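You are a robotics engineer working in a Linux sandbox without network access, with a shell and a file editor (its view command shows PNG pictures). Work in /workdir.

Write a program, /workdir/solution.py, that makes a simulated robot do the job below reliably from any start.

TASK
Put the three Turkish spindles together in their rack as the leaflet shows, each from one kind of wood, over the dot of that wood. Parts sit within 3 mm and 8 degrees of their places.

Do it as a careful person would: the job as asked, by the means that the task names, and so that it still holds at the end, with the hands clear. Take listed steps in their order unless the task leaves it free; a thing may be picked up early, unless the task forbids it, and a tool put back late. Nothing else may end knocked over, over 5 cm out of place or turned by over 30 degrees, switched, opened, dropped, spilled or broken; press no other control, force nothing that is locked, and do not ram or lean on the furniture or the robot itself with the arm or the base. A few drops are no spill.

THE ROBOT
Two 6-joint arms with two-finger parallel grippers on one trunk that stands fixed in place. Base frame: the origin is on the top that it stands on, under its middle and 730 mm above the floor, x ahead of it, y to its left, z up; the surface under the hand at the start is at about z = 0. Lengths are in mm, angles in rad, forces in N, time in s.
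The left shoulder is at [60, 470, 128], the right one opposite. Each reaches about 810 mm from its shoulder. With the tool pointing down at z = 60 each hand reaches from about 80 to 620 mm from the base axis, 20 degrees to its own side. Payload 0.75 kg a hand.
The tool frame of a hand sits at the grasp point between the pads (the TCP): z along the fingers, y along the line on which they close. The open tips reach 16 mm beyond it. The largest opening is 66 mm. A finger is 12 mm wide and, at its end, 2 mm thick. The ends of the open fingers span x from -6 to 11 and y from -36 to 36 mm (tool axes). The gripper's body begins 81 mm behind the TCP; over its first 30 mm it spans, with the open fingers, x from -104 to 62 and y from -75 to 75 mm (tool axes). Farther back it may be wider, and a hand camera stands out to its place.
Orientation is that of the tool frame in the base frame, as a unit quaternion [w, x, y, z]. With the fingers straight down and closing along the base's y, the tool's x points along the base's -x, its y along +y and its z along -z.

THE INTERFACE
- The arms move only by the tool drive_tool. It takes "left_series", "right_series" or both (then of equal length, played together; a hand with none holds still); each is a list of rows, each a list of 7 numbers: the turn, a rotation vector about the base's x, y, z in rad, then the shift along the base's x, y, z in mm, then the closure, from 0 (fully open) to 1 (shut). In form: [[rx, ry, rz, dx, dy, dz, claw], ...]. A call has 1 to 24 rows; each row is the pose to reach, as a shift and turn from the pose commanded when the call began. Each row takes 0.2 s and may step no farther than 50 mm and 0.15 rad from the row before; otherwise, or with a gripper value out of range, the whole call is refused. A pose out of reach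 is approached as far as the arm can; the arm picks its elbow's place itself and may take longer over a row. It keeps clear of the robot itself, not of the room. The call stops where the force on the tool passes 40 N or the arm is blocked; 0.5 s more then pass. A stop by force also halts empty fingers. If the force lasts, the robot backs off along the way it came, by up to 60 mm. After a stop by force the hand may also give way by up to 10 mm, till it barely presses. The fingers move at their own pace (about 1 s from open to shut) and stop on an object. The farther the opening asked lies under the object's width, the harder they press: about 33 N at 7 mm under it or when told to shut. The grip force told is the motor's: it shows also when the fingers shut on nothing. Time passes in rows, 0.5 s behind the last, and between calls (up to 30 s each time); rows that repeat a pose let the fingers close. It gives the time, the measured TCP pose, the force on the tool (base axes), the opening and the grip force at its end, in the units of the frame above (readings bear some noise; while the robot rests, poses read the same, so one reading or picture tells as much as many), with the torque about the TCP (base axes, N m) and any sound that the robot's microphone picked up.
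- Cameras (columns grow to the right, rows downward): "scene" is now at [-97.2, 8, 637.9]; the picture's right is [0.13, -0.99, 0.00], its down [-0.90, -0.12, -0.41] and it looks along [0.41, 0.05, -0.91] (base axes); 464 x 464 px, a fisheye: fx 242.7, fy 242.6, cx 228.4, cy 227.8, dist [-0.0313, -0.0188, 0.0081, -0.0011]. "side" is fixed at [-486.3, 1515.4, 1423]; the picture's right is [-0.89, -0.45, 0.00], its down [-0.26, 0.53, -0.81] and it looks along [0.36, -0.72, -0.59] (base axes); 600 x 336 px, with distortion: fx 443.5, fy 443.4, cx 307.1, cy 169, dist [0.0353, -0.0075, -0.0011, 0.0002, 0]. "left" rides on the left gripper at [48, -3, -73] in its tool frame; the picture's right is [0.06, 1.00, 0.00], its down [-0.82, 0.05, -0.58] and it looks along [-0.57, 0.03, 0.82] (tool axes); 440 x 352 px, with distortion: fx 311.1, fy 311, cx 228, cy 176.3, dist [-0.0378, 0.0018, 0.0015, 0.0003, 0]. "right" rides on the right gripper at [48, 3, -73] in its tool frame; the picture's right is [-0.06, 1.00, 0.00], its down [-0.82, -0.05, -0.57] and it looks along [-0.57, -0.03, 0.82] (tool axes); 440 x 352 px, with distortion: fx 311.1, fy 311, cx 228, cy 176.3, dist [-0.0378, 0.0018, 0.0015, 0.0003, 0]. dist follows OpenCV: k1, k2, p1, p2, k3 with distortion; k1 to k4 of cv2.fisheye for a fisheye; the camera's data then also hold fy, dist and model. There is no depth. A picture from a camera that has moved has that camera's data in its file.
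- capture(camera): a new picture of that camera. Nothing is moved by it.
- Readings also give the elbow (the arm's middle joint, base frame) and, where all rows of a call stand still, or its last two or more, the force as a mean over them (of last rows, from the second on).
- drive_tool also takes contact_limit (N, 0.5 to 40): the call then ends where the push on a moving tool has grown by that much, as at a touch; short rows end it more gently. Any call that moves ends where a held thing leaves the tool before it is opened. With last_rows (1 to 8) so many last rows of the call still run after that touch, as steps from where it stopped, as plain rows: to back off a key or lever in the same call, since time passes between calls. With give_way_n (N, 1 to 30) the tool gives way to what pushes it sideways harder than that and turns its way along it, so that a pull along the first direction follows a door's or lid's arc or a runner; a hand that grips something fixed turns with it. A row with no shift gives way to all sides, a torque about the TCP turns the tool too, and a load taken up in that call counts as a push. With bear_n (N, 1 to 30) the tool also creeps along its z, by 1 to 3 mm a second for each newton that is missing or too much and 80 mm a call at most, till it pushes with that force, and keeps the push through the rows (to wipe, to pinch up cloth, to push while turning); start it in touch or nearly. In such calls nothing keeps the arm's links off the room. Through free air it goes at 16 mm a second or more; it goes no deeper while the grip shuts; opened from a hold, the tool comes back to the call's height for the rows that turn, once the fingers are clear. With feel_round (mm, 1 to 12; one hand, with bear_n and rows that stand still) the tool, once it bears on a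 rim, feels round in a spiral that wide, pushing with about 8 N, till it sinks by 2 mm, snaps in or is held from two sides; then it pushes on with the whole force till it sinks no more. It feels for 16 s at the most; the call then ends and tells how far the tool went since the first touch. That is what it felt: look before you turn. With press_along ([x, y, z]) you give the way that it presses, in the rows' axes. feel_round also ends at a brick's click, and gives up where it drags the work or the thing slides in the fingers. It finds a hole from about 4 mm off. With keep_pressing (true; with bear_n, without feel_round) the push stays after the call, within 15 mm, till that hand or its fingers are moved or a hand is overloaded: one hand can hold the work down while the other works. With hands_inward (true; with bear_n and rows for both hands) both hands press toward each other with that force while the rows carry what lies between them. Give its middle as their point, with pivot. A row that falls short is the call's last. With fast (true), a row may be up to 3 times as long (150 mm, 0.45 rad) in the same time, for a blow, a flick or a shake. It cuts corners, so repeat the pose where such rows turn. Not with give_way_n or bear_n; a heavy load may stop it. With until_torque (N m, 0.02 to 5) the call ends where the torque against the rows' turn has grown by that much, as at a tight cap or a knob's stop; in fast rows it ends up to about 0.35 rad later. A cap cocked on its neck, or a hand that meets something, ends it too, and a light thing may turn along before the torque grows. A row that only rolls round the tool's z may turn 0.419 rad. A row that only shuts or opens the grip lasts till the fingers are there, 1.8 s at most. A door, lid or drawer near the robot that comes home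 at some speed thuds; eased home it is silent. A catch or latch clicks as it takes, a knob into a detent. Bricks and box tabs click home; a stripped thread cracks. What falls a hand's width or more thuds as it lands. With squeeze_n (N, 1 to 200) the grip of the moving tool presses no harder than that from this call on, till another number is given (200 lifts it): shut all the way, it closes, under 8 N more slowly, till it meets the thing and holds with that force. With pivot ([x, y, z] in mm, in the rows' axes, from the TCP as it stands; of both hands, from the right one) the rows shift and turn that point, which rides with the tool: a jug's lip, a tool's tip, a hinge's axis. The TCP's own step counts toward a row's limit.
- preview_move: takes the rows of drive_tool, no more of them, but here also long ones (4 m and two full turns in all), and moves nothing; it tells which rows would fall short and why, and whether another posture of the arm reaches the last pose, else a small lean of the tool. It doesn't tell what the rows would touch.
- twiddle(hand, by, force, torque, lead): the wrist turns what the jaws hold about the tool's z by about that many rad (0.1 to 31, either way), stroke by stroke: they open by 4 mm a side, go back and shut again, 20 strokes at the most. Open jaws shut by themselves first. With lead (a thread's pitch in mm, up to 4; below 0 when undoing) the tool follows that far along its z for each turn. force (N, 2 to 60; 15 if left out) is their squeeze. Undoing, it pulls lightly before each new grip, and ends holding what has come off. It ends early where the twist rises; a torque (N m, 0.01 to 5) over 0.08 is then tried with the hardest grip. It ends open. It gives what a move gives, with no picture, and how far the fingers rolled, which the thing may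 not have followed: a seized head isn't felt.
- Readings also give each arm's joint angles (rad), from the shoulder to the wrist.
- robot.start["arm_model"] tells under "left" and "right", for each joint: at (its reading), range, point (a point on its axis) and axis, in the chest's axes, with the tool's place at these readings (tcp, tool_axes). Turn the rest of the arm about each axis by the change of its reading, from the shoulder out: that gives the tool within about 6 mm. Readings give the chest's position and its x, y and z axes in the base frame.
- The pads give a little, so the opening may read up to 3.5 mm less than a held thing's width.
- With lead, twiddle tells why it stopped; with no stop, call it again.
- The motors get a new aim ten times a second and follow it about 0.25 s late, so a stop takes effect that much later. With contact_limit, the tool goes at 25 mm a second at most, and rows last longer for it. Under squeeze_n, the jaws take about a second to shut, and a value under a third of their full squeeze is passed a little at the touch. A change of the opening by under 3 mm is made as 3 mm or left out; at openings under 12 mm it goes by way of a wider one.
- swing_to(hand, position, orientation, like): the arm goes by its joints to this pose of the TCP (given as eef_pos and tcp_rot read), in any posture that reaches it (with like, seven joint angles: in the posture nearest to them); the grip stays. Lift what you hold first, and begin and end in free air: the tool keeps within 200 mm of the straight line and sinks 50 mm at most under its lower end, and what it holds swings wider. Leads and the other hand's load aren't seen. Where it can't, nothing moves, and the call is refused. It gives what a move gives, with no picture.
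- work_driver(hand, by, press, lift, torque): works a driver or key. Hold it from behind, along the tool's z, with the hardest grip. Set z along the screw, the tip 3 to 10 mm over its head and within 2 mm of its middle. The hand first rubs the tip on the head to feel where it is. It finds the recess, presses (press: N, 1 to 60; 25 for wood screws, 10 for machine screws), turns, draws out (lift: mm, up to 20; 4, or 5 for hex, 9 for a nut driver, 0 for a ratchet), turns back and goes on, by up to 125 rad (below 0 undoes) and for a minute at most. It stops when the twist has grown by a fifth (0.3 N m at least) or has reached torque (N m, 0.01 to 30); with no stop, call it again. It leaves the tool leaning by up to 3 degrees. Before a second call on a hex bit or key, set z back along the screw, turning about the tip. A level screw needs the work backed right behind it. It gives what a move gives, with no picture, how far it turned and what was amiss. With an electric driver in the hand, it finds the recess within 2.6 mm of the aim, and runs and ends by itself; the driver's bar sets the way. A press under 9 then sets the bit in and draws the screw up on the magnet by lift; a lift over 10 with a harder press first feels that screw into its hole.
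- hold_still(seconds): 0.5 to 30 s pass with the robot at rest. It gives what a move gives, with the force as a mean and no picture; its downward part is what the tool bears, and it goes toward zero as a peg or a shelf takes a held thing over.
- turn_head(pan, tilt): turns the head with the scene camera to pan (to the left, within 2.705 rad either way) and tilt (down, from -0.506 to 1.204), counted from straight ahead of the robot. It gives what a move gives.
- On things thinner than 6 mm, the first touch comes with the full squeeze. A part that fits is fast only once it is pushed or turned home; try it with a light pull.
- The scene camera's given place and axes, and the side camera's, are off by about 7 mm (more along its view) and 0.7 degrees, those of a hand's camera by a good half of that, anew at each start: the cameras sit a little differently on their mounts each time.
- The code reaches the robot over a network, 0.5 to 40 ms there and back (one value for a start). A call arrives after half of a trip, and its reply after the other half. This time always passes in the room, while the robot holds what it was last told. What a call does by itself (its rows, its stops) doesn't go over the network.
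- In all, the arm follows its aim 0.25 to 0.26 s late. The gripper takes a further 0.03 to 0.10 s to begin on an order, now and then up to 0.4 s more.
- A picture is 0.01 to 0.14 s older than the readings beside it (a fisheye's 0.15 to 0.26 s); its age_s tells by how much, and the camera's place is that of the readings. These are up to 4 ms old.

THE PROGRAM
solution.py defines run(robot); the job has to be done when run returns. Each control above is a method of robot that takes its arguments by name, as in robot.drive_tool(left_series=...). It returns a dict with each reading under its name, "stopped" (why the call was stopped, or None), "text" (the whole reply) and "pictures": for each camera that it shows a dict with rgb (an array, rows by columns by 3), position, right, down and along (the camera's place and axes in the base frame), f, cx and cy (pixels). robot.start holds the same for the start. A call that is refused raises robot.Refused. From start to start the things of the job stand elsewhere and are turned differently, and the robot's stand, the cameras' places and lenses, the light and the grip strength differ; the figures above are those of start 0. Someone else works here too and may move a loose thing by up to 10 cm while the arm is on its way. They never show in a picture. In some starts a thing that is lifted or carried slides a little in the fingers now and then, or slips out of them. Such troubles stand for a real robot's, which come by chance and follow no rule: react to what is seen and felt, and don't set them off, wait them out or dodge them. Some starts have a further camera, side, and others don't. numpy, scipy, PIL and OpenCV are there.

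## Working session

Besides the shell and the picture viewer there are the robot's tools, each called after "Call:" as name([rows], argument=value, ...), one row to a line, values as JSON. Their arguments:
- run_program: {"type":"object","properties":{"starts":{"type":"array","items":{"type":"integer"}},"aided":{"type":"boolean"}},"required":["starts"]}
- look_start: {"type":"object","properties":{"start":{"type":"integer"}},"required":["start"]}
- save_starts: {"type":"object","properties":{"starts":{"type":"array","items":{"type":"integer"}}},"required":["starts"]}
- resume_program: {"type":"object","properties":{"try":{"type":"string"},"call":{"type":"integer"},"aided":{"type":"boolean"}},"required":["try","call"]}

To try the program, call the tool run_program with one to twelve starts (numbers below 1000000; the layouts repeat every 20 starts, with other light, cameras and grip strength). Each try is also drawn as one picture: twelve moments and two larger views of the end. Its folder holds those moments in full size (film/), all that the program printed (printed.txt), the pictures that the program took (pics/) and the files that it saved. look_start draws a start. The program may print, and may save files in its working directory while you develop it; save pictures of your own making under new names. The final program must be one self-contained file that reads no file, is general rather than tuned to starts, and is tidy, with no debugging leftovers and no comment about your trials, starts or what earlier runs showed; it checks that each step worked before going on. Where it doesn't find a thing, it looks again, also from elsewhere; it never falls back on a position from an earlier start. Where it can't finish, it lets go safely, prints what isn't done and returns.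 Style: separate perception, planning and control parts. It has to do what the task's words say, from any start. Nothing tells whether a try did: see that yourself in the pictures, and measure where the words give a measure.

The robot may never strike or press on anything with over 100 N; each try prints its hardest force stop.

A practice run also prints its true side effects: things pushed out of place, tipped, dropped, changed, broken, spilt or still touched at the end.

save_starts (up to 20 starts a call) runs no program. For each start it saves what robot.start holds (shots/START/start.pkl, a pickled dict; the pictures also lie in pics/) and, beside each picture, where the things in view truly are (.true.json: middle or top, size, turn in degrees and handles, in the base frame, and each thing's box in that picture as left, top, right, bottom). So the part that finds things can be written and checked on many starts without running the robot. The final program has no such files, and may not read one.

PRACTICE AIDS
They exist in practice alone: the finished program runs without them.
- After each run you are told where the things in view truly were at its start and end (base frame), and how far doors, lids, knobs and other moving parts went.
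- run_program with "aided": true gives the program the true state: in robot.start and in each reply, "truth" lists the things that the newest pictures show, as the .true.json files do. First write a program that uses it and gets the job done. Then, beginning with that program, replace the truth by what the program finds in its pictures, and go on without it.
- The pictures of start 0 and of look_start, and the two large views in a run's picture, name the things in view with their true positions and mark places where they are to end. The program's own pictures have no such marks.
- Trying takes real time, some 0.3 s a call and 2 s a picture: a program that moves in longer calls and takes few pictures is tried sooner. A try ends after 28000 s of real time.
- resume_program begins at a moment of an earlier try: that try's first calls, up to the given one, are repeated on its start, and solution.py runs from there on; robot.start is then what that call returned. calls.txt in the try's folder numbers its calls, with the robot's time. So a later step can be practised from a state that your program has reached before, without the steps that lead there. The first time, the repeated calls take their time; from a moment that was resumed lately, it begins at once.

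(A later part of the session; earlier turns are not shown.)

View /workdir/w/a.png

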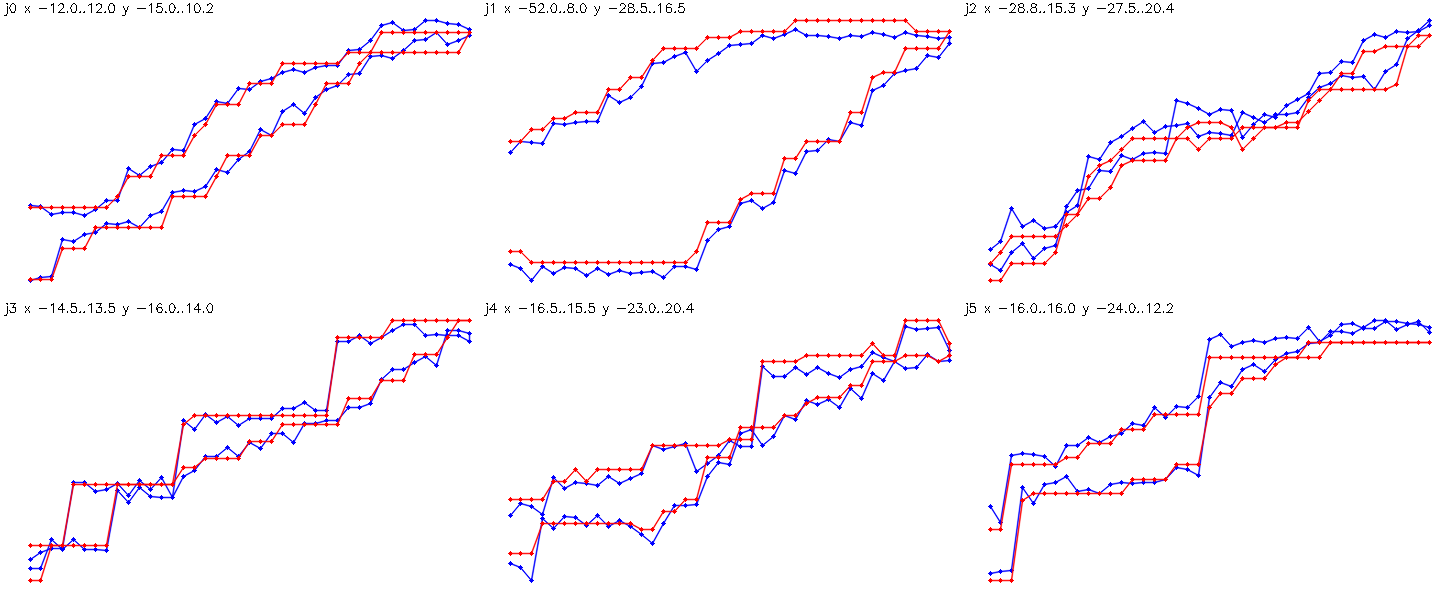

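```bash
cd /workdir; ls; ls w w/src runs; wc -l w/src/*.py; cat w/src/a_geometry.py
```

```text
pics
runs
shots
solution.py
start0
w
runs:
002_start4
003_start0
004_start0
005_start0
006_start0
007_start0
007_start1
007_start2
007_start5
008_start5
009_start5

w:
a.png
an1.py
an2.py
an3.py
an4.py
an5.py
an6.py
an7.py
an8.py
an9.py
b.png
ba.py
base.py
build.sh
c.png
core.py
dev.py
exp1.py
exp2.py
fing.py
fing2.py
fing3.py
fit7.pkl
m0.png
m1.png
m2.png
m3.png
m4.png
mont.py
pk.py
plot.py
rk.py
src
t1.py
t2.py
t3.py
tab.py
vis0.py
zoom.py

w/src:
a_geometry.py
b_shapes.py
c_vision.py
d_scene.py
e_plan.py
f_arm.py
g_job.py
  167 w/src/a_geometry.py
  242 w/src/b_shapes.py
  226 w/src/c_vision.py
  272 w/src/d_scene.py
  303 w/src/e_plan.py
  131 w/src/f_arm.py
   60 w/src/g_job.py
 1401 total
"""Assembles three Turkish spindles in their rack.

Lengths are in mm and angles in rad. A pose is a 4 x 4 matrix; a twist is a
rotation vector followed by a shift. The file has these parts: geometry, models,
perception, planning, control and the job itself.
"""
import itertools
import math
from dataclasses import dataclass
from functools import cached_property

import cv2
import numpy as np
from scipy.spatial.transform import Rotation


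class Trouble(Exception):
    """A step did not go as planned; the job looks again and retries."""


# =============================================================================
# Geometry
# =============================================================================

def frame(rotation=None, position=None):
    pose = np.eye(4)
    if rotation is not None:
        pose[:3, :3] = rotation
    if position is not None:
        pose[:3, 3] = position
    return pose


def shift(x=0.0, y=0.0, z=0.0):
    return frame(position=(x, y, z))


def rot_x(angle):
    c, s = math.cos(angle), math.sin(angle)
    return frame([[1, 0, 0], [0, c, -s], [0, s, c]])


def rot_y(angle):
    c, s = math.cos(angle), math.sin(angle)
    return frame([[c, 0, s], [0, 1, 0], [-s, 0, c]])


def rot_z(angle):
    c, s = math.cos(angle), math.sin(angle)
    return frame([[c, -s, 0], [s, c, 0], [0, 0, 1]])


def inverse(pose):
    return frame(pose[:3, :3].T, -pose[:3, :3].T @ pose[:3, 3])


def apply(pose, points):
    return np.asarray(points, float) @ pose[:3, :3].T + pose[:3, 3]


def twist(vector):
    return frame(cv2.Rodrigues(np.array(vector[:3], float))[0], vector[3:])


def untwist(pose):
    return np.r_[Rotation.from_matrix(pose[:3, :3]).as_rotvec(), pose[:3, 3]]


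def adjoint(pose):
    """Carries twists from the pose's own frame into its parent's."""
    x, y, z = pose[:3, 3]
    out = np.zeros((6, 6))
    out[:3, :3] = out[3:, 3:] = pose[:3, :3]
    out[3:, :3] = np.array([[0, -z, y], [z, 0, -x], [-y, x, 0]]) @ pose[:3, :3]
    return out


def unit(vectors):
    return vectors / np.linalg.norm(vectors, axis=-1, keepdims=True)


def gap(a, b):
    """The distance and the angle between two poses."""
    difference = untwist(inverse(a) @ b)
    return np.linalg.norm(difference[3:]), np.linalg.norm(difference[:3])


def blend(a, b, share):
    return a @ twist(untwist(inverse(a) @ b) * share)


def heading(pose):
    return math.atan2(pose[1, 0], pose[0, 0])


def level(pose):
    """The pose with its tilt taken out."""
    return shift(*pose[:3, 3]) @ rot_z(heading(pose))


# =============================================================================
# Models: the arm
# =============================================================================

MIRROR = {'left': -1, 'right': 1}
UPPER_ARM, ELBOW_BEND, FOREARM, HAND = 305.94, 0.1974, 300.0, 199.7
JOINT_LOW = np.array([-3.054, -1.815, 0.035, -3.054, -1.832, -3.054])
JOINT_HIGH = np.array([3.054, 1.221, 3.106, 3.054, 2.199, 3.054])
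FULL_OPENING = 66.0
TOOL_DOWN = rot_y(math.pi)
FINGERTIP = np.array([3.5, 0.0, 16.0])


def shoulder(side):
    return np.array([60.0, -470.0 * MIRROR[side], 128.0])


def link_poses(side, q):
    """The frames behind each of the six joints; the last one is the tool's."""
    sign = MIRROR[side]
    waist = shift(*shoulder(side)) @ rot_z(sign * q[0])
    upper = waist @ rot_y(q[1] + ELBOW_BEND)
    elbow = upper @ shift(z=UPPER_ARM) @ rot_y(q[2] - ELBOW_BEND)
    wrist = elbow @ shift(z=FOREARM) @ rot_z(sign * q[3])
    hand = wrist @ rot_y(q[4])
    return waist, upper, elbow, wrist, hand, hand @ rot_z(sign * q[5]) @ shift(z=HAND)


def tool_pose(side, q):
    return link_poses(side, q)[-1]


def tool_jacobian(side, q):
    """The tool's twist, in its own frame, for a turn of each joint."""
    links = link_poses(side, q)
    back, sign = inverse(links[-1]), MIRROR[side]
    axes = ((2, sign), (1, 1), (1, 1), (2, sign), (1, 1), (2, sign))
    return np.array([adjoint(back @ link)[:, axis] * way
                     for link, (axis, way) in zip(links, axes)]).T


def joint_solutions(side, pose):
    """The elbow-up postures for a tool pose: none, or one for each wrist flip."""
    sign = MIRROR[side]
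    wrist = pose[:3, 3] - pose[:3, 2] * HAND - shoulder(side)
    span = np.linalg.norm(wrist)
    if not 60 < span < UPPER_ARM + FOREARM - 0.5:
        return []
    waist = math.atan2(wrist[1], wrist[0])
    bend = math.acos((span ** 2 - UPPER_ARM ** 2 - FOREARM ** 2) / (2 * UPPER_ARM * FOREARM))
    lean = (math.atan2(math.hypot(wrist[0], wrist[1]), wrist[2])
            - math.acos((UPPER_ARM ** 2 + span ** 2 - FOREARM ** 2) / (2 * UPPER_ARM * span)))
    m = (rot_z(waist) @ rot_y(lean + bend)).T @ pose
    return [np.array([sign * waist, lean - ELBOW_BEND, bend + ELBOW_BEND,
                      sign * math.atan2(flip * m[1, 2], flip * m[0, 2]),
                      flip * math.acos(min(1.0, max(-1.0, m[2, 2]))),
                      sign * math.atan2(flip * m[2, 1], -flip * m[2, 0])]) for flip in (1, -1)]


def camera_mount(side):
    """The drawing's place of a hand camera in its tool frame."""
    sign = MIRROR[side]
    along = unit(np.array([-0.574, -0.034 * sign, 0.818]))
    right = np.array([-0.059 * sign, 0.998, 0.0])
    right = unit(right - along * (right @ along))
    return frame(np.c_[right, np.cross(along, right), along], (47.5, 2.5 * sign, -72.5))
```

```bash
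cd /workdir; cat w/src/b_shapes.py w/src/c_vision.py
```

```text
# =============================================================================
# Models: the things
# =============================================================================

class Shape:
    """Convex solids, with samples of the edges that a picture shows of them.

    An edge sample holds a point, the edge's direction, the normals of the two
    faces beside it and the length of edge that it stands for.
    """

    def __init__(self):
        self.solids = []
        self.corners = np.zeros((0, 3))
        self.samples = np.zeros((0, 13))
        self.profile = np.zeros((0, 4))
        self.core = np.zeros((0, 3))
        self.radius = 0.0

    def line(self, start, end, normal_a, normal_b, step):
        start, end = np.array(start, float), np.array(end, float)
        length = np.linalg.norm(end - start)
        count = max(1, round(length / step))
        points = start + (np.arange(count)[:, None] + 0.5) / count * (end - start)
        rest = np.r_[(end - start) / length, normal_a, normal_b, length / count]
        self.samples = np.vstack([self.samples, np.c_[points, np.tile(rest, (count, 1))]])

    def outline(self, corners, normal, step):
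        for i, corner in enumerate(corners):
            self.line(corner, corners[i - 1], normal, normal, step)

    def ring(self, centre, radius, facing, count=16):
        angles = np.arange(count) * 2 * np.pi / count
        out = np.c_[np.cos(angles), np.sin(angles), np.zeros(count)]
        rest = np.tile([0, 0, facing, 0, 0, facing, 4 * np.pi * radius / count], (count, 1))
        self.samples = np.vstack(
            [self.samples, np.c_[np.array(centre) + radius * out, np.cross([0, 0, 1], out), rest]])

    def loft(self, sections, step=None):
        """Adds the convex solid through these polygons and, with a step, its creases."""
        sections = np.array(sections, float)
        following = np.roll(sections, -1, 1)
        centre = sections.mean((0, 1))

        def outward(normals, points):
            return unit(normals) * np.sign(((points - centre) * normals).sum(-1, keepdims=True))

        sides = outward(np.cross(following[1:] - sections[:-1], sections[1:] - following[:-1]),
                        sections[:-1])
        caps = outward(np.cross(sections, following).sum(1)[[0, -1]], sections[[0, -1], 0])
        normals = np.vstack([sides.reshape(-1, 3), caps])
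        points = np.vstack([sections[:-1].reshape(-1, 3), sections[[0, -1], 0]])
        self.solids.append((normals, (normals * points).sum(1)))
        self.corners = np.vstack([self.corners, sections.reshape(-1, 3)])
        self.radius = max(self.radius, np.linalg.norm(sections, axis=2).max())
        if step is None:
            return
        rows, count = sections.shape[:2]
        bands = [np.tile(caps[0], (count, 1)), *sides, np.tile(caps[1], (count, 1))]
        for i, j in itertools.product(range(rows), range(count)):
            if bands[i][j] @ bands[i + 1][j] < 0.9:
                self.line(sections[i, j], following[i, j], bands[i][j], bands[i + 1][j], step)
            if i < rows - 1 and sides[i, j] @ sides[i, j - 1] < 0.95:
                self.line(sections[i, j], sections[i + 1, j], sides[i, j], sides[i, j - 1], step)

    def box(self, x, y, z, step=None):
        self.loft([[(x[0], y[0], h), (x[1], y[0], h), (x[1], y[1], h), (x[0], y[1], h)]
                   for h in z], step)

    def lathe(self, points):
        """Adds a convex solid turned about z, from its (z, radius) points."""
        angles = np.arange(12) * np.pi / 6
        self.loft([np.c_[r * np.cos(angles), r * np.sin(angles), np.full(12, z)]
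                   for z, r in points])
        for (z0, r0), (z1, r1) in zip(points, points[1:]):
            count = round((z1 - z0) / 2)
            shares = (np.arange(count) + 0.5) / count
            rest = np.tile([(r1 - r0) / (z1 - z0), (z1 - z0) / count], (count, 1))
            self.profile = np.vstack(
                [self.profile, np.c_[z0 + shares * (z1 - z0), r0 + shares * (r1 - r0), rest]])

    def edges(self, eye):
        """The edge samples that face an eye, with the outline of turned solids."""
        rays = unit(eye - self.samples[:, :3])
        facing = np.maximum((rays * self.samples[:, 6:9]).sum(1),
                            (rays * self.samples[:, 9:12]).sum(1))
        found = [self.samples[facing > 0.04]]
        if len(self.profile):
            z, radius, slope, length = self.profile.T
            cosine = (radius + slope * (eye[2] - z)) / max(math.hypot(eye[0], eye[1]), 1e-6)
            for sign in (1, -1):
                angle = math.atan2(eye[1], eye[0]) + sign * np.arccos(cosine.clip(-1, 1))
                out = np.c_[np.cos(angle), np.sin(angle), np.zeros(len(z))]
                along = unit(np.c_[out[:, :2] * slope[:, None], np.ones(len(z))])
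                rows = np.c_[out[:, :2] * radius[:, None], z, along, out, out, length]
                found.append(rows[abs(cosine) < 0.95])
        return np.vstack(found)

    @cached_property
    def planes(self):
        """The normals and offsets of all faces, in one row for each solid."""
        most = max(len(offsets) for _, offsets in self.solids)
        return (np.array([np.resize(normals, (most, 3)) for normals, _ in self.solids]),
                np.array([np.resize(offsets, most) for _, offsets in self.solids]))

    def hides(self, eye, points):
        """Which points the solids hide from an eye."""
        normals, offsets = self.planes
        rate = normals @ (points - eye).T
        room = (offsets - 0.25 - normals @ eye)[..., None]
        crossing = room / np.where(abs(rate) < 1e-9, 1e-9, rate)
        entering = rate <= -1e-9
        return (np.where(entering, crossing, 0).max(1).clip(0, None)
                < np.where(entering, 1, crossing).min(1).clip(None, 1)).any(0)

    def distance(self, points):
        """A lower bound of each point's distance from the solids."""
        normals, offsets = self.planes
        return (normals @ points.T - offsets[..., None]).max(1).min(0)


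BOARD_TOP = 9.0
PLATE_TOP = 106.0
CRADLES = (112.0, 0.0, -112.0)
DOT_X, DOT_Z = -34.0, 24.3
THICK_HALF = (48.0, 11.0, 10.0)
THIN_HALF = (48.0, 8.0, 4.0)
SHAFT_TIP, SHAFT_SHOULDER, KNOB_MIDDLE, KNOB_RADIUS = -63.0, 27.0, 40.0, 7.5


def rack_shape():
    """The rack about the middle of its foot, long in y, with the dots toward -x."""
    shape = Shape()
    shape.box((-50, 50), (-180, 180), (8, DOT_Z), 6)
    shape.box((-20, 20), (-180, 180), (90, PLATE_TOP), 4)
    for k in (1, -1):
        shape.box((-20, 20), (k * 162.3, k * 178), (DOT_Z, 90), 5)
    side_guide = ((11.4, 0), (17.4, 0), (17.4, 11), (11.4, 8.8))
    end_guide = ((48.55, 0), (53.5, 0), (53.5, 8), (48.55, 5.7))
    for y in CRADLES:
        shape.ring((0, y, PLATE_TOP), 4, 1)
        shape.ring((DOT_X, y, DOT_Z), 11, 1, 24)
        for k in (1, -1):
            for j in (1, -1):
                shape.loft([[(k * a, y + j * b, PLATE_TOP + h) for a, h in side_guide]
                            for b in (24, 36)], 3)
            shape.loft([[(b, y + k * a, PLATE_TOP + h) for a, h in end_guide] for b in (-8, 8)], 3)
    return shape


def bar_core():
    return np.array([(k * x, 0, 0) for k in (1, -1) for x in range(20, 40, 3)], float)


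def thick_shape():
    """The thick arm: long in x, its slot along y and its hole along z."""
    length, width, height = THICK_HALF
    shape = Shape()
    plan = [(length, 5.8), (37.6, width), (-37.6, width), (-length, 5.8)]
    plan += [(-x, -y) for x, y in plan]
    shape.loft([[(x, y, z) for x, y in plan] for z in (-height, height)], 2)
    for k in (1, -1):
        shape.ring((0, 0, k * height), 3.65, k)
        shape.outline([(a * 8.45, k * width, b * 4.35)
                       for a, b in ((1, 1), (1, -1), (-1, -1), (-1, 1))], (0, k, 0), 2)
    shape.core = bar_core()
    return shape


def thin_shape():
    """The thin arm: long in x, its hole along z."""
    length, width, height = THIN_HALF
    shape = Shape()
    stations = ((-length, 4, 2.1), (-34, width, height), (34, width, height), (length, 4, 2.1))
    shape.loft([[(x, w, h), (x, -w, h), (x, -w, -h), (x, w, -h)] for x, w, h in stations], 2)
    for k in (1, -1):
        shape.ring((0, 0, k * height), 3.8, k)
    shape.core = bar_core()
    return shape


def shaft_shape():
    """The shaft: along z, with the knob on top."""
    shape = Shape()
    shape.lathe([(SHAFT_TIP, 1), (-53, 3.25), (SHAFT_SHOULDER, 3.25)])
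    shape.lathe([(SHAFT_SHOULDER, 5.2), (32, KNOB_RADIUS), (48.2, KNOB_RADIUS), (57.6, 3.65)])
    shape.lathe([(57.6, 3.65), (63, 2.8)])
    shape.core = np.array([(0, 0, z) for z in range(-10, 54, 4)], float)
    return shape


def block_shape():
    """The block that a shaft stands in, about the middle of its foot."""
    shape = Shape()
    shape.box((-14, 14), (-14, 14), (0, 45), 3)
    return shape


def board_shape():
    shape = Shape()
    shape.box((-165, 165), (-440, 440), (0, BOARD_TOP))
    shape.outline([(a * 165, b * 440, BOARD_TOP)
                   for a, b in ((1, 1), (1, -1), (-1, -1), (-1, 1))], (0, 0, 1), 10)
    return shape


def stand_shape():
    """The leaflet on its stand, about the point on the table under its lower edge."""
    shape = Shape()
    sheet = [(0, 210, 80), (0, -210, 80), (192, -210, 345), (192, 210, 345)]
    shape.outline(sheet, unit(np.array([-265.0, 0, 192])), 10)
    shape.loft([[(x, y, z) for x, z in ((0, 60), (0, 85), (192, 350), (230, 350), (230, 60))]
                for y in (-225, 225)])
    return shape


def finger_shape(opening):
    """The edges of both fingers that their hand's camera sees."""
    shape = Shape()
    for k in (1, -1):
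        front, outer, back, heel, base = (
            (x, k * (y + opening / 2), z) for x, y, z in
            ((8.4, 0, 16), (8.4, 2.1, 16), (-1.45, -0.05, 16),
             (-24.15, 6.25, -45), (20.3, 28.7, -45)))
        for start, end in ((front, back), (back, heel), (outer, base)):
            shape.line(start, end, (0.5, 0, -0.8), (1, 0, 0), 1.5)
    return shape


def finger_silhouettes(opening):
    """For each finger, a polygon that covers it in its hand's pictures."""
    corners = np.array([(-31.6, 8.3, -65), (-1.45, 0, 16), (8.4, 0, 16), (8.4, 2.1, 16),
                        (17.3, 22, -29.5), (17.3, 90, -29.5), (-31.6, 140, -65)])
    polygon = np.vstack([np.linspace(a, b, 10) for a, b in zip(corners, np.roll(corners, -1, 0))])
    return [(polygon + (0, opening / 2, 0)) * (1, k, 1) for k in (1, -1)]


SHAPES = {'rack': rack_shape(), 'board': board_shape(), 'stand': stand_shape(),
          'block': block_shape(), 'thick arm': thick_shape(), 'thin arm': thin_shape(),
          'shaft': shaft_shape()}


# =============================================================================
# Perception: fitting a shape to the edges in one picture
# =============================================================================

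EDGE_DIRECTIONS = 12


class Picture:
    """One picture with its lens, its edge maps and a mask of what not to trust."""

    def __init__(self, data, camera):
        self.camera = camera
        self.rgb = data['rgb']
        self.height, self.width = self.rgb.shape[:2]
        self.focal = np.array([data['f'], data.get('fy', data['f'])])
        self.centre = np.array([data['cx'], data['cy']])
        self.distortion = np.array(data['dist'], float)
        self.fisheye = data.get('model') == 'fisheye'
        opponent = np.float32([[0.35, 0.9, 0.3], [0.45, -0.9, 0.3], [0.2, 0, -0.6]])
        self.colours = cv2.GaussianBlur(self.rgb.astype(np.float32) @ opponent, (0, 0), 0.7)
        self.brightness = cv2.GaussianBlur(self.colours[..., 0], (0, 0), 3) + 25
        self.mask = np.zeros((self.height, self.width), np.uint8)
        self._distances = None

    def project(self, points):
        """The pixels of points given in the camera's frame."""
        xy = points[..., :2] / np.maximum(points[..., 2:], 1e-3)
        r2, k = (xy * xy).sum(-1, keepdims=True), self.distortion
        if self.fisheye:
            radius = np.sqrt(r2) + 1e-9
            angle = np.arctan(radius)
            a2 = angle * angle
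            xy = xy * angle * (1 + a2 * (k[0] + a2 * (k[1] + a2 * (k[2] + a2 * k[3])))) / radius
        else:
            r2, tangential = np.minimum(r2, 2), k[[3, 2]]
            xy = (xy * (1 + r2 * (k[0] + r2 * (k[1] + r2 * k[4])))
                  + 2 * xy * (xy @ tangential)[..., None] + r2 * tangential)
        return xy * self.focal + self.centre

    def shows(self, points):
        """Which points of the camera's frame fall on the unmasked picture."""
        pixels = self.project(points)
        inside = ((points[:, 2] > 15) & (pixels > 3).all(1)
                  & (pixels < (self.width - 4, self.height - 4)).all(1))
        column, row = np.where(inside[:, None], pixels, 0).round().astype(int).T
        return inside & (self.mask[row, column] == 0)

    def mask_out(self, polygons):
        self.mask[:] = 0
        for polygon in polygons:
            cv2.fillPoly(self.mask, [np.int32(self.project(polygon).round())], 1)
        self.mask = cv2.dilate(self.mask, cv2.getStructuringElement(cv2.MORPH_ELLIPSE, (7, 7)))
        self._distances = None

    def colour_at(self, points):
        column, row = self.project(points).round().astype(int).T
        return self.rgb[row, column].astype(float)

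    def edges_near(self, pixels, normals, reach):
        """The offsets and strengths of the edges along each pixel's normal."""
        def probe(image, offsets, aside=0.0, mode=cv2.INTER_LINEAR):
            tangents = np.c_[-normals[:, 1], normals[:, 0]]
            places = (pixels + aside * tangents)[:, None] + offsets[..., None] * normals[:, None]
            return cv2.remap(image, places.astype(np.float32), None, mode,
                             borderMode=cv2.BORDER_REPLICATE)

        steps = np.arange(-reach - 1.5, reach + 1.6, 0.5)
        profile = sum(probe(self.colours, steps, aside) for aside in (-1.3, 0, 1.3)) / 3
        slope = np.linalg.norm(profile[:, 4:] - profile[:, :-4], axis=2) / 2
        slope = slope / probe(self.brightness, np.zeros(1))
        before, here, after = slope[:, :-2], slope[:, 1:-1], slope[:, 2:]
        peak = (here > before) & (here >= after) & (here > 0.012)
        curvature = np.minimum(before - 2 * here + after, -1e-6)
        offsets = steps[3:-3] + 0.25 * (before - after) / curvature * peak
        peak &= probe(self.mask, offsets, mode=cv2.INTER_NEAREST) == 0
        return offsets, np.where(peak, here ** 2 / (here ** 2 + 0.035 ** 2), 0)

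    def edge_distances(self):
        """For each edge direction, every pixel's distance from such an edge."""
        if self._distances is None:
            smooth = cv2.GaussianBlur(self.colours, (0, 0), 0.8)
            gx, gy = (cv2.Sobel(smooth, cv2.CV_32F, i, 1 - i) / 8 for i in (1, 0))
            xx, yy, xy = (gx * gx).sum(2), (gy * gy).sum(2), (gx * gy).sum(2)
            angle = 0.5 * np.arctan2(2 * xy, xx - yy)
            strength = 1000 * np.sqrt(xx + yy) / self.brightness
            edges = cv2.Canny(np.int16(strength * np.cos(angle)),
                              np.int16(strength * np.sin(angle)), 18, 35, L2gradient=True)
            edges = (edges > 0) & (self.mask == 0)
            aligned = (edges & (abs(np.cos(angle - k * np.pi / EDGE_DIRECTIONS)) > 0.965)
                       for k in range(EDGE_DIRECTIONS))
            self._distances = np.stack(
                [cv2.distanceTransform(np.uint8(~a), cv2.DIST_L2, 3) for a in aligned])
        return self._distances


def in_sight(picture, points, occluders):
    """Which points the picture shows; occluders are (shape, pose in the camera) pairs."""
    seen = picture.shows(points)
    rays = unit(points)
    for shape, pose in occluders:
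        near = seen & (pose[:3, 3] @ pose[:3, 3] - (rays @ pose[:3, 3]) ** 2 < shape.radius ** 2)
        if near.any():
            back = inverse(pose)
            seen[near] = ~shape.hides(back[:3, 3], apply(back, points[near]))
    return seen


class Outline:
    """The edge samples that a picture should show of a shape at a pose in the camera."""

    def __init__(self, picture, shape, pose, occluders):
        self.picture = picture
        edges = shape.edges(inverse(pose)[:3, 3])
        edges = edges[in_sight(picture, apply(pose, edges[:, :3]), [*occluders, (shape, pose)])]
        points = apply(pose, edges[:, :3])
        self.pixels = picture.project(points)
        flow = np.stack([(picture.project(points + 0.1 * pose[:3, k]) - self.pixels) * 10
                         for k in range(3)], 2)
        tangents = np.einsum('nij,nj->ni', flow, edges[:, 3:6])
        scale = np.linalg.norm(tangents, axis=1) + 1e-9
        self.normals = np.c_[-tangents[:, 1], tangents[:, 0]] / scale[:, None]
        self.weights = np.minimum(scale * edges[:, 12] / 5, 1)
        self.jacobian = np.concatenate([np.cross(edges[:, None, :3], flow), flow], 2)

    def agreement(self, twists, blur, count):
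        """For each small twist of the shape, the share of its edges that meet picture edges."""
        total = np.cumsum(self.weights)
        some = np.searchsorted(total, (np.arange(count) + 0.5) / count * total[-1])
        angles = np.arctan2(self.normals[some, 1], self.normals[some, 0])
        directions = np.round(angles / np.pi * EDGE_DIRECTIONS).astype(int) % EDGE_DIRECTIONS
        moves = (twists @ self.jacobian[some].reshape(-1, 6).T).reshape(len(twists), -1, 2)
        column, row = np.moveaxis((self.pixels[some] + moves + 0.5).astype(int), 2, 0)
        picture = self.picture
        c, r = column.clip(0, picture.width - 1), row.clip(0, picture.height - 1)
        match = np.exp(-0.5 * (picture.edge_distances()[directions, r, c] / blur) ** 2)
        match[(c != column) | (r != row) | (picture.mask[r, c] > 0)] = 0.2
        return match.mean(1)


@dataclass
class Fit:
    """A shape's best pose in a camera, reached from a guess by the twist spread @ step."""
    pose: np.ndarray
    spread: np.ndarray
    step: np.ndarray
    information: np.ndarray
    score: float
    support: float
    amount: float


def refine(picture, shape, guess, spread, occluders, step, blurs):
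    """Pulls the outline onto the nearest edges, with a unit normal prior on step."""
    for blur in blurs:
        outline = Outline(picture, shape, guess @ twist(spread @ step), occluders)
        if len(outline.pixels) < 4:
            return None
        offsets, strengths = picture.edges_near(outline.pixels, outline.normals,
                                                math.ceil(2.5 * blur + 1))
        slopes = np.einsum('ni,nij->nj', outline.normals, outline.jacobian) @ spread
        change = np.zeros(6)
        for _ in range(4):
            pull = strengths * np.exp(-0.5 * ((offsets - (slopes @ change)[:, None]) / blur) ** 2)
            total = pull.sum(1)
            weights = outline.weights * total / (total + 0.15)
            targets = (pull * offsets).sum(1) / (total + 1e-9)
            information = slopes.T @ (slopes * weights[:, None]) / blur ** 2
            change = np.linalg.solve(np.eye(6) + information,
                                     slopes.T @ (weights * targets) / blur ** 2 - step)
        step = step + change
    amount = outline.weights.sum()
    score = outline.weights @ (np.log1p(total / 0.15) - 0.6) - 0.5 * step @ step
    return Fit(guess @ twist(spread @ step), spread, step, information, score,
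               weights.sum() / amount, amount)


def match(picture, shape, guess, spread, occluders, trials=3000):
    """The best fit among the poses guess @ twist(spread @ step), or None if out of sight."""
    outline = Outline(picture, shape, guess, occluders)
    if len(outline.pixels) < 4:
        return None
    flow = (outline.jacobian @ spread).reshape(-1, 6)
    variances, axes = np.linalg.eigh(flow.T @ flow / len(outline.pixels))
    pixels_per_step = np.sqrt(np.maximum(variances, 1e-9))
    starts = [np.zeros(6)]
    if pixels_per_step.max() > 1.5:
        random = np.random.default_rng(0)
        steps = random.normal(size=(trials, 6)) * 1.1
        for blur, keep in ((5, 50), (3.5, 25), (2.5, 10), (2, 3)):
            scores = (outline.weights.sum() * outline.agreement(steps @ spread.T, blur, 120)
                      - 0.5 * (steps ** 2).sum(1))
            places, best = steps @ axes * pixels_per_step, []
            for _ in range(keep):
                best.append(scores.argmax())
                scores[np.linalg.norm(places - places[best[-1]], axis=1) < 1.2 * blur] = -np.inf
            best = steps[best]
            around = np.repeat(best, trials // 3 // keep, 0)
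            scatter = random.normal(size=around.shape) * np.minimum(0.7 * blur / pixels_per_step, 0.5)
            steps = np.vstack([best, around + scatter @ axes.T])
        starts += list(best)
    fits = [refine(picture, shape, guess, spread, occluders, start, (2.5, 1.7, 1.2))
            for start in starts]
    best = max(filter(None, fits), key=lambda fit: fit.score, default=None)
    return best and refine(picture, shape, guess, spread, occluders, best.step, (1.2, 0.9, 0.7, 0.7))


def sweep(picture, shape, guesses, cell, occluders, keep):
    """Slides the shape level about each guess, a pose in the world; returns the best poses."""
    along = np.linspace(-cell / 2, cell / 2, 17)
    slides = np.array([(x, y, 0) for x in along for y in along])
    to_camera, found = inverse(picture.camera.pose()), []
    for guess in guesses:
        outline = Outline(picture, shape, to_camera @ guess, occluders)
        amount = outline.weights.sum()
        if amount < 12:
            continue
        twists = np.c_[np.zeros_like(slides), slides @ guess[:3, :3]]
        scores = outline.agreement(twists, 2.5, 48) * amount / (amount + 12)
        found.append((scores.max(), shift(*slides[scores.argmax()]) @ guess))
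    best = []
    for _, pose in sorted(found, key=lambda item: -item[0]):
        if len(best) < keep and all(gap(pose, other)[0] > 20 for other in best):
            best.append(pose)
    return best
```

```bash
cd /workdir; cat w/src/d_scene.py
```

```text
# =============================================================================
# Perception: one Kalman filter over the arms' errors and the things' poses
# =============================================================================

class Belief:
    """The joint covariance of all nodes, six rows for each."""

    def __init__(self):
        self.nodes = []
        self.covariance = np.zeros((0, 0))

    def add(self, node, covariance):
        start = len(self.covariance)
        self.covariance = np.pad(self.covariance, (0, 6))
        self.covariance[start:, start:] = covariance
        self.nodes.append(node)
        return slice(start, start + 6)

    def fade(self, node, keep, covariance):
        """Keeps a share of what is known of a node's error and adds new doubt."""
        self.covariance[node.rows] *= keep
        self.covariance[:, node.rows] *= keep
        self.covariance[node.rows, node.rows] += covariance

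    def adopt(self, node, parent):
        """Lets a node ride with another parent from now on, where it is."""
        local = inverse(parent.pose()) @ node.pose()
        mapping = np.eye(len(self.covariance))
        mapping[node.rows] = node.jacobian(parent)
        self.covariance = mapping @ self.covariance @ mapping.T
        node.parent, node.local = parent, local

    def update(self, node, camera, fit):
        """Takes in a fit of the node in the camera, discounted for errors that edges share."""
        trust = 1 / (1 + fit.amount * fit.support / 16)
        guess, jacobian = node.pose(camera), node.jacobian(camera)
        white = np.linalg.solve(fit.spread, jacobian)
        cross = self.covariance @ white.T
        gain = cross @ np.linalg.inv(np.eye(6) + trust * fit.information @ white @ cross)
        change = gain @ (trust * (fit.information + np.eye(6)) @ fit.step)
        self._nudge(change)
        miss = untwist(inverse(node.pose(camera)) @ guess @ twist(jacobian @ change))
        self._nudge(cross @ np.linalg.solve(white @ cross + 1e-4 * np.eye(6),
                                            np.linalg.solve(fit.spread, miss)))
        self.covariance -= gain @ (trust * fit.information) @ cross.T
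        self.covariance = (self.covariance + self.covariance.T) / 2

    def _nudge(self, change):
        for node in self.nodes:
            node.nudge(change[node.rows])


def doubt(turns, shifts, about=np.eye(4)):
    """The covariance of a twist with these deviations along the axes of a frame."""
    carried = adjoint(about) * np.r_[np.broadcast_to(turns, 3), np.broadcast_to(shifts, 3)]
    return carried @ carried.T


class Node:
    """A frame whose pose in its parent is being estimated."""

    def __init__(self, belief, parent, local, covariance):
        self.belief, self.parent, self.local = belief, parent, local
        self.rows = belief.add(self, covariance)

    def pose(self, relative_to=None):
        pose = self.local if self.parent is None else self.parent.pose() @ self.local
        return pose if relative_to is None else inverse(relative_to.pose()) @ pose

    def jacobian(self, relative_to=None):
        """This frame's own twist for a change of the filter's state."""
        if self.parent is None:
            jacobian = np.zeros((6, len(self.belief.covariance)))
        else:
            jacobian = adjoint(inverse(self.local)) @ self.parent.jacobian()
        jacobian[:, self.rows] += self.local_jacobian()
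        if relative_to is not None:
            jacobian -= adjoint(relative_to.pose(self)) @ relative_to.jacobian()
        return jacobian

    def local_jacobian(self):
        return np.eye(6)

    def nudge(self, change):
        self.local = self.local @ twist(change)


class Joints(Node):
    """An arm's chain of joints, whose readings are off by unknown angles."""

    def __init__(self, belief, base, side):
        self.side, self.readings, self.offsets = side, np.zeros(6), np.zeros(6)
        super().__init__(belief, base, np.eye(4),
                         np.diag([0.02, 0.015, 0.015, 0.045, 0.04, 0.04]) ** 2)

    def local_jacobian(self):
        return tool_jacobian(self.side, self.readings + self.offsets)

    def nudge(self, change):
        self.offsets = self.offsets + change
        self.local = tool_pose(self.side, self.readings + self.offsets)


class Hand:
    """Where an arm's tool and camera truly are."""

    def __init__(self, belief, side):
        self.belief, self.side = belief, side
        self.base = Node(belief, None, np.eye(4), doubt(0.005, (7, 4, 3), shift(*shoulder(side))))
        self.joints = Joints(belief, self.base, side)
        self.palm = Node(belief, self.joints, np.eye(4), doubt(0.003, (0.7, 0.7, 2.0)))
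        self.tool = Node(belief, self.palm, np.eye(4), np.zeros((6, 6)))
        self.camera = Node(belief, self.tool, camera_mount(side), doubt(0.005, (2.5, 2.5, 4.5)))
        self.opening = FULL_OPENING

    def moved_to(self, readings):
        """The tool's flex, which no joint offset explains, holds only for postures nearby."""
        keep = math.exp(-np.linalg.norm(readings - self.joints.readings) / 1.0)
        self.belief.fade(self.tool, keep, (1 - keep ** 2) * doubt(0.003, 0.6) + doubt(0.0004, 0.06))
        self.tool.local = twist(untwist(self.tool.local) * keep)
        self.joints.readings = readings
        self.joints.nudge(np.zeros(6))

    def postures(self, pose):
        """The joint readings at which the tool has this true pose."""
        nominal = inverse(self.base.local) @ pose @ inverse(self.palm.local @ self.tool.local)
        return [q - self.joints.offsets for q in joint_solutions(self.side, nominal)]

    def posture_near(self, pose, near):
        return min(self.postures(pose), key=lambda q: abs(q - near).sum(), default=None)

    def links(self, readings):
        """The true frames of the links at these readings, the tool's last."""
        links = [self.base.local @ link
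                 for link in link_poses(self.side, readings + self.joints.offsets)]
        return [*links[:-1], links[-1] @ self.palm.local @ self.tool.local]


class Body(Node):
    """A thing of the job. While it is not located, it is left out of all reckoning."""

    def __init__(self, belief, kind, wood=None):
        super().__init__(belief, None, np.eye(4), np.zeros((6, 6)))
        self.kind, self.wood, self.shape = kind, wood, SHAPES[kind]
        self.located = False

    def __str__(self):
        return f'{self.wood} {self.kind}' if self.wood else self.kind

    def put(self, parent, local, covariance):
        self.parent, self.local, self.located = parent, local, True
        self.belief.fade(self, 0.0, covariance)

    def level_doubt(self, slide, spin, rise=0.0, tilt=0.0):
        """A doubt along the world's axes, about the thing's own middle."""
        return doubt((tilt, tilt, spin), (slide, slide, rise), frame(self.pose()[:3, :3].T))


WOODS = ('walnut', 'padauk', 'maple')
PART_KINDS = ('thick arm', 'thin arm', 'shaft')
WOOD_TONES = {'walnut': (0.38, 0.25, -0.45), 'padauk': (1.0, 0.15, 0.1), 'maple': (0.08, 0.2, 1.0)}


def wood_of(colours, exposure):
    """The wood that most of these colours belong to, and the share that does."""
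    red, green, blue = np.log(colours + 4).T
    tones = np.c_[red - green, green - blue, (red + green) / 2 - math.log(exposure)]
    misses = np.array([np.linalg.norm((tones - WOOD_TONES[wood]) / (0.2, 0.2, 0.5), axis=1)
                       for wood in WOODS])
    shares = ((misses == misses.min(0)) & (misses < 2.5)).mean(1)
    return WOODS[shares.argmax()], shares.max()


class Scene:
    """All that is known of the hands and the things, and the ways to learn more from a picture."""

    def __init__(self):
        self.belief = Belief()
        self.world = Node(self.belief, None, np.eye(4), np.zeros((6, 6)))
        self.hands = {side: Hand(self.belief, side) for side in MIRROR}
        self.rack, self.board, self.stand = (Body(self.belief, kind)
                                             for kind in ('rack', 'board', 'stand'))
        self.parts = {(wood, kind): Body(self.belief, kind, wood)
                      for wood in WOODS for kind in PART_KINDS}
        self.blocks = {wood: Body(self.belief, 'block') for wood in WOODS}
        self.scout = Body(self.belief, 'block')

    def bodies(self):
        every = (self.rack, self.board, self.stand, *self.parts.values(), *self.blocks.values())
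        return [body for body in every if body.located]

    def floor_at(self, position):
        """The height of the board or the table under a position."""
        x, y, _ = apply(inverse(self.board.pose()), position)
        return BOARD_TOP if abs(x) < 165 and abs(y) < 440 else 0.0

    def occluders(self, picture, but=None):
        return [(body.shape, body.pose(picture.camera)) for body in self.bodies()
                if body not in (but, self.board, self.stand)]

    def fit(self, picture, node, shape, extra=0.0, turned=np.eye(4)):
        """Fits a shape near where the filter expects it, with extra doubt and a trial turn."""
        jacobian = node.jacobian(picture.camera)
        back = adjoint(inverse(turned))
        expected = back @ (jacobian @ self.belief.covariance @ jacobian.T + extra) @ back.T
        spread = np.linalg.cholesky(1.5 * expected + doubt(0.002, 0.15))
        return match(picture, shape, node.pose(picture.camera) @ turned, spread,
                     self.occluders(picture, node))

    def observe(self, picture, body, *doubts, turns=(), least=0.55):
        """Updates a body from a picture, if it shows there; the doubts say how it may have moved."""
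        options = [(0.0, np.eye(4), 0.0)]
        options += [(extra, turned, 4.0) for extra in doubts for turned in (np.eye(4), *turns)]
        results = []
        for extra, turned, cost in options:
            fit = self.fit(picture, body, body.shape, extra, turned)
            if fit and fit.amount >= 20 and fit.support >= least:
                results.append((fit.score * (1 - cost / 200) - cost, fit, extra, turned))
        if not results:
            return None
        _, fit, extra, turned = max(results, key=lambda result: result[0])
        self.belief.fade(body, 1.0, extra)
        if not np.allclose(turned, np.eye(4)):
            back = adjoint(inverse(turned))
            body.put(body.parent, body.local @ turned,
                     back @ self.belief.covariance[body.rows, body.rows] @ back.T)
        self.belief.update(body, picture.camera, fit)
        return fit

    def calibrate(self, picture, hand):
        """Learns the camera's place in the hand from the fingers that it shows."""
        fit = self.fit(picture, hand.tool, finger_shape(hand.opening))
        if fit is None or fit.support < 0.72:
            return False
        self.belief.update(hand.tool, hand.camera, fit)
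        return True

    def search(self, picture, kind, guesses, cell, keep, rise=0.5):
        """Yields the places near the guesses where the picture shows a shape, the best first."""
        shape, found = SHAPES[kind], []
        for pose in sweep(picture, shape, guesses, cell, self.occluders(picture), keep):
            self.scout.put(self.world, pose, 0.0)
            spin = 0.0 if kind == 'shaft' and pose[2, 2] > 0.9 else 0.07
            covariance = self.scout.level_doubt(cell / 12, spin, rise, 0.002 + 0.004 * rise)
            fit = self.fit(picture, self.scout, shape, covariance)
            if fit and fit.amount >= 20:
                found.append((fit, pose, covariance))
        yield from sorted(found, key=lambda item: -item[0].score)

    def locate(self, picture, body, fit, pose, covariance):
        body.put(self.world, pose, covariance)
        self.belief.update(body, picture.camera, fit)

    def colours_of(self, picture, shape, pose, but=None):
        """The colours that a picture has along the middle of a shape at a pose in the camera."""
        points = apply(pose, shape.core)
        return picture.colour_at(points[in_sight(picture, points, self.occluders(picture, but))])

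    def search_furniture(self, picture, body):
        """Looks for the rack, the board or the leaflet stand all over the table."""
        xs = range(420, 661, 60) if body is self.stand else range(200, 441, 60)
        height = BOARD_TOP if body is self.rack else 0.0
        guesses = [shift(x, y, height) @ rot_z(math.radians(yaw)) for x in xs
                   for y in range(-240, 241, 60) for yaw in range(-24, 25, 4)]
        body.located = False
        for fit, pose, covariance in self.search(picture, body.kind, guesses, 60, 4, rise=0.3):
            if fit.support > 0.5:
                self.locate(picture, body, fit, pose, covariance)
                return True
        return False
```

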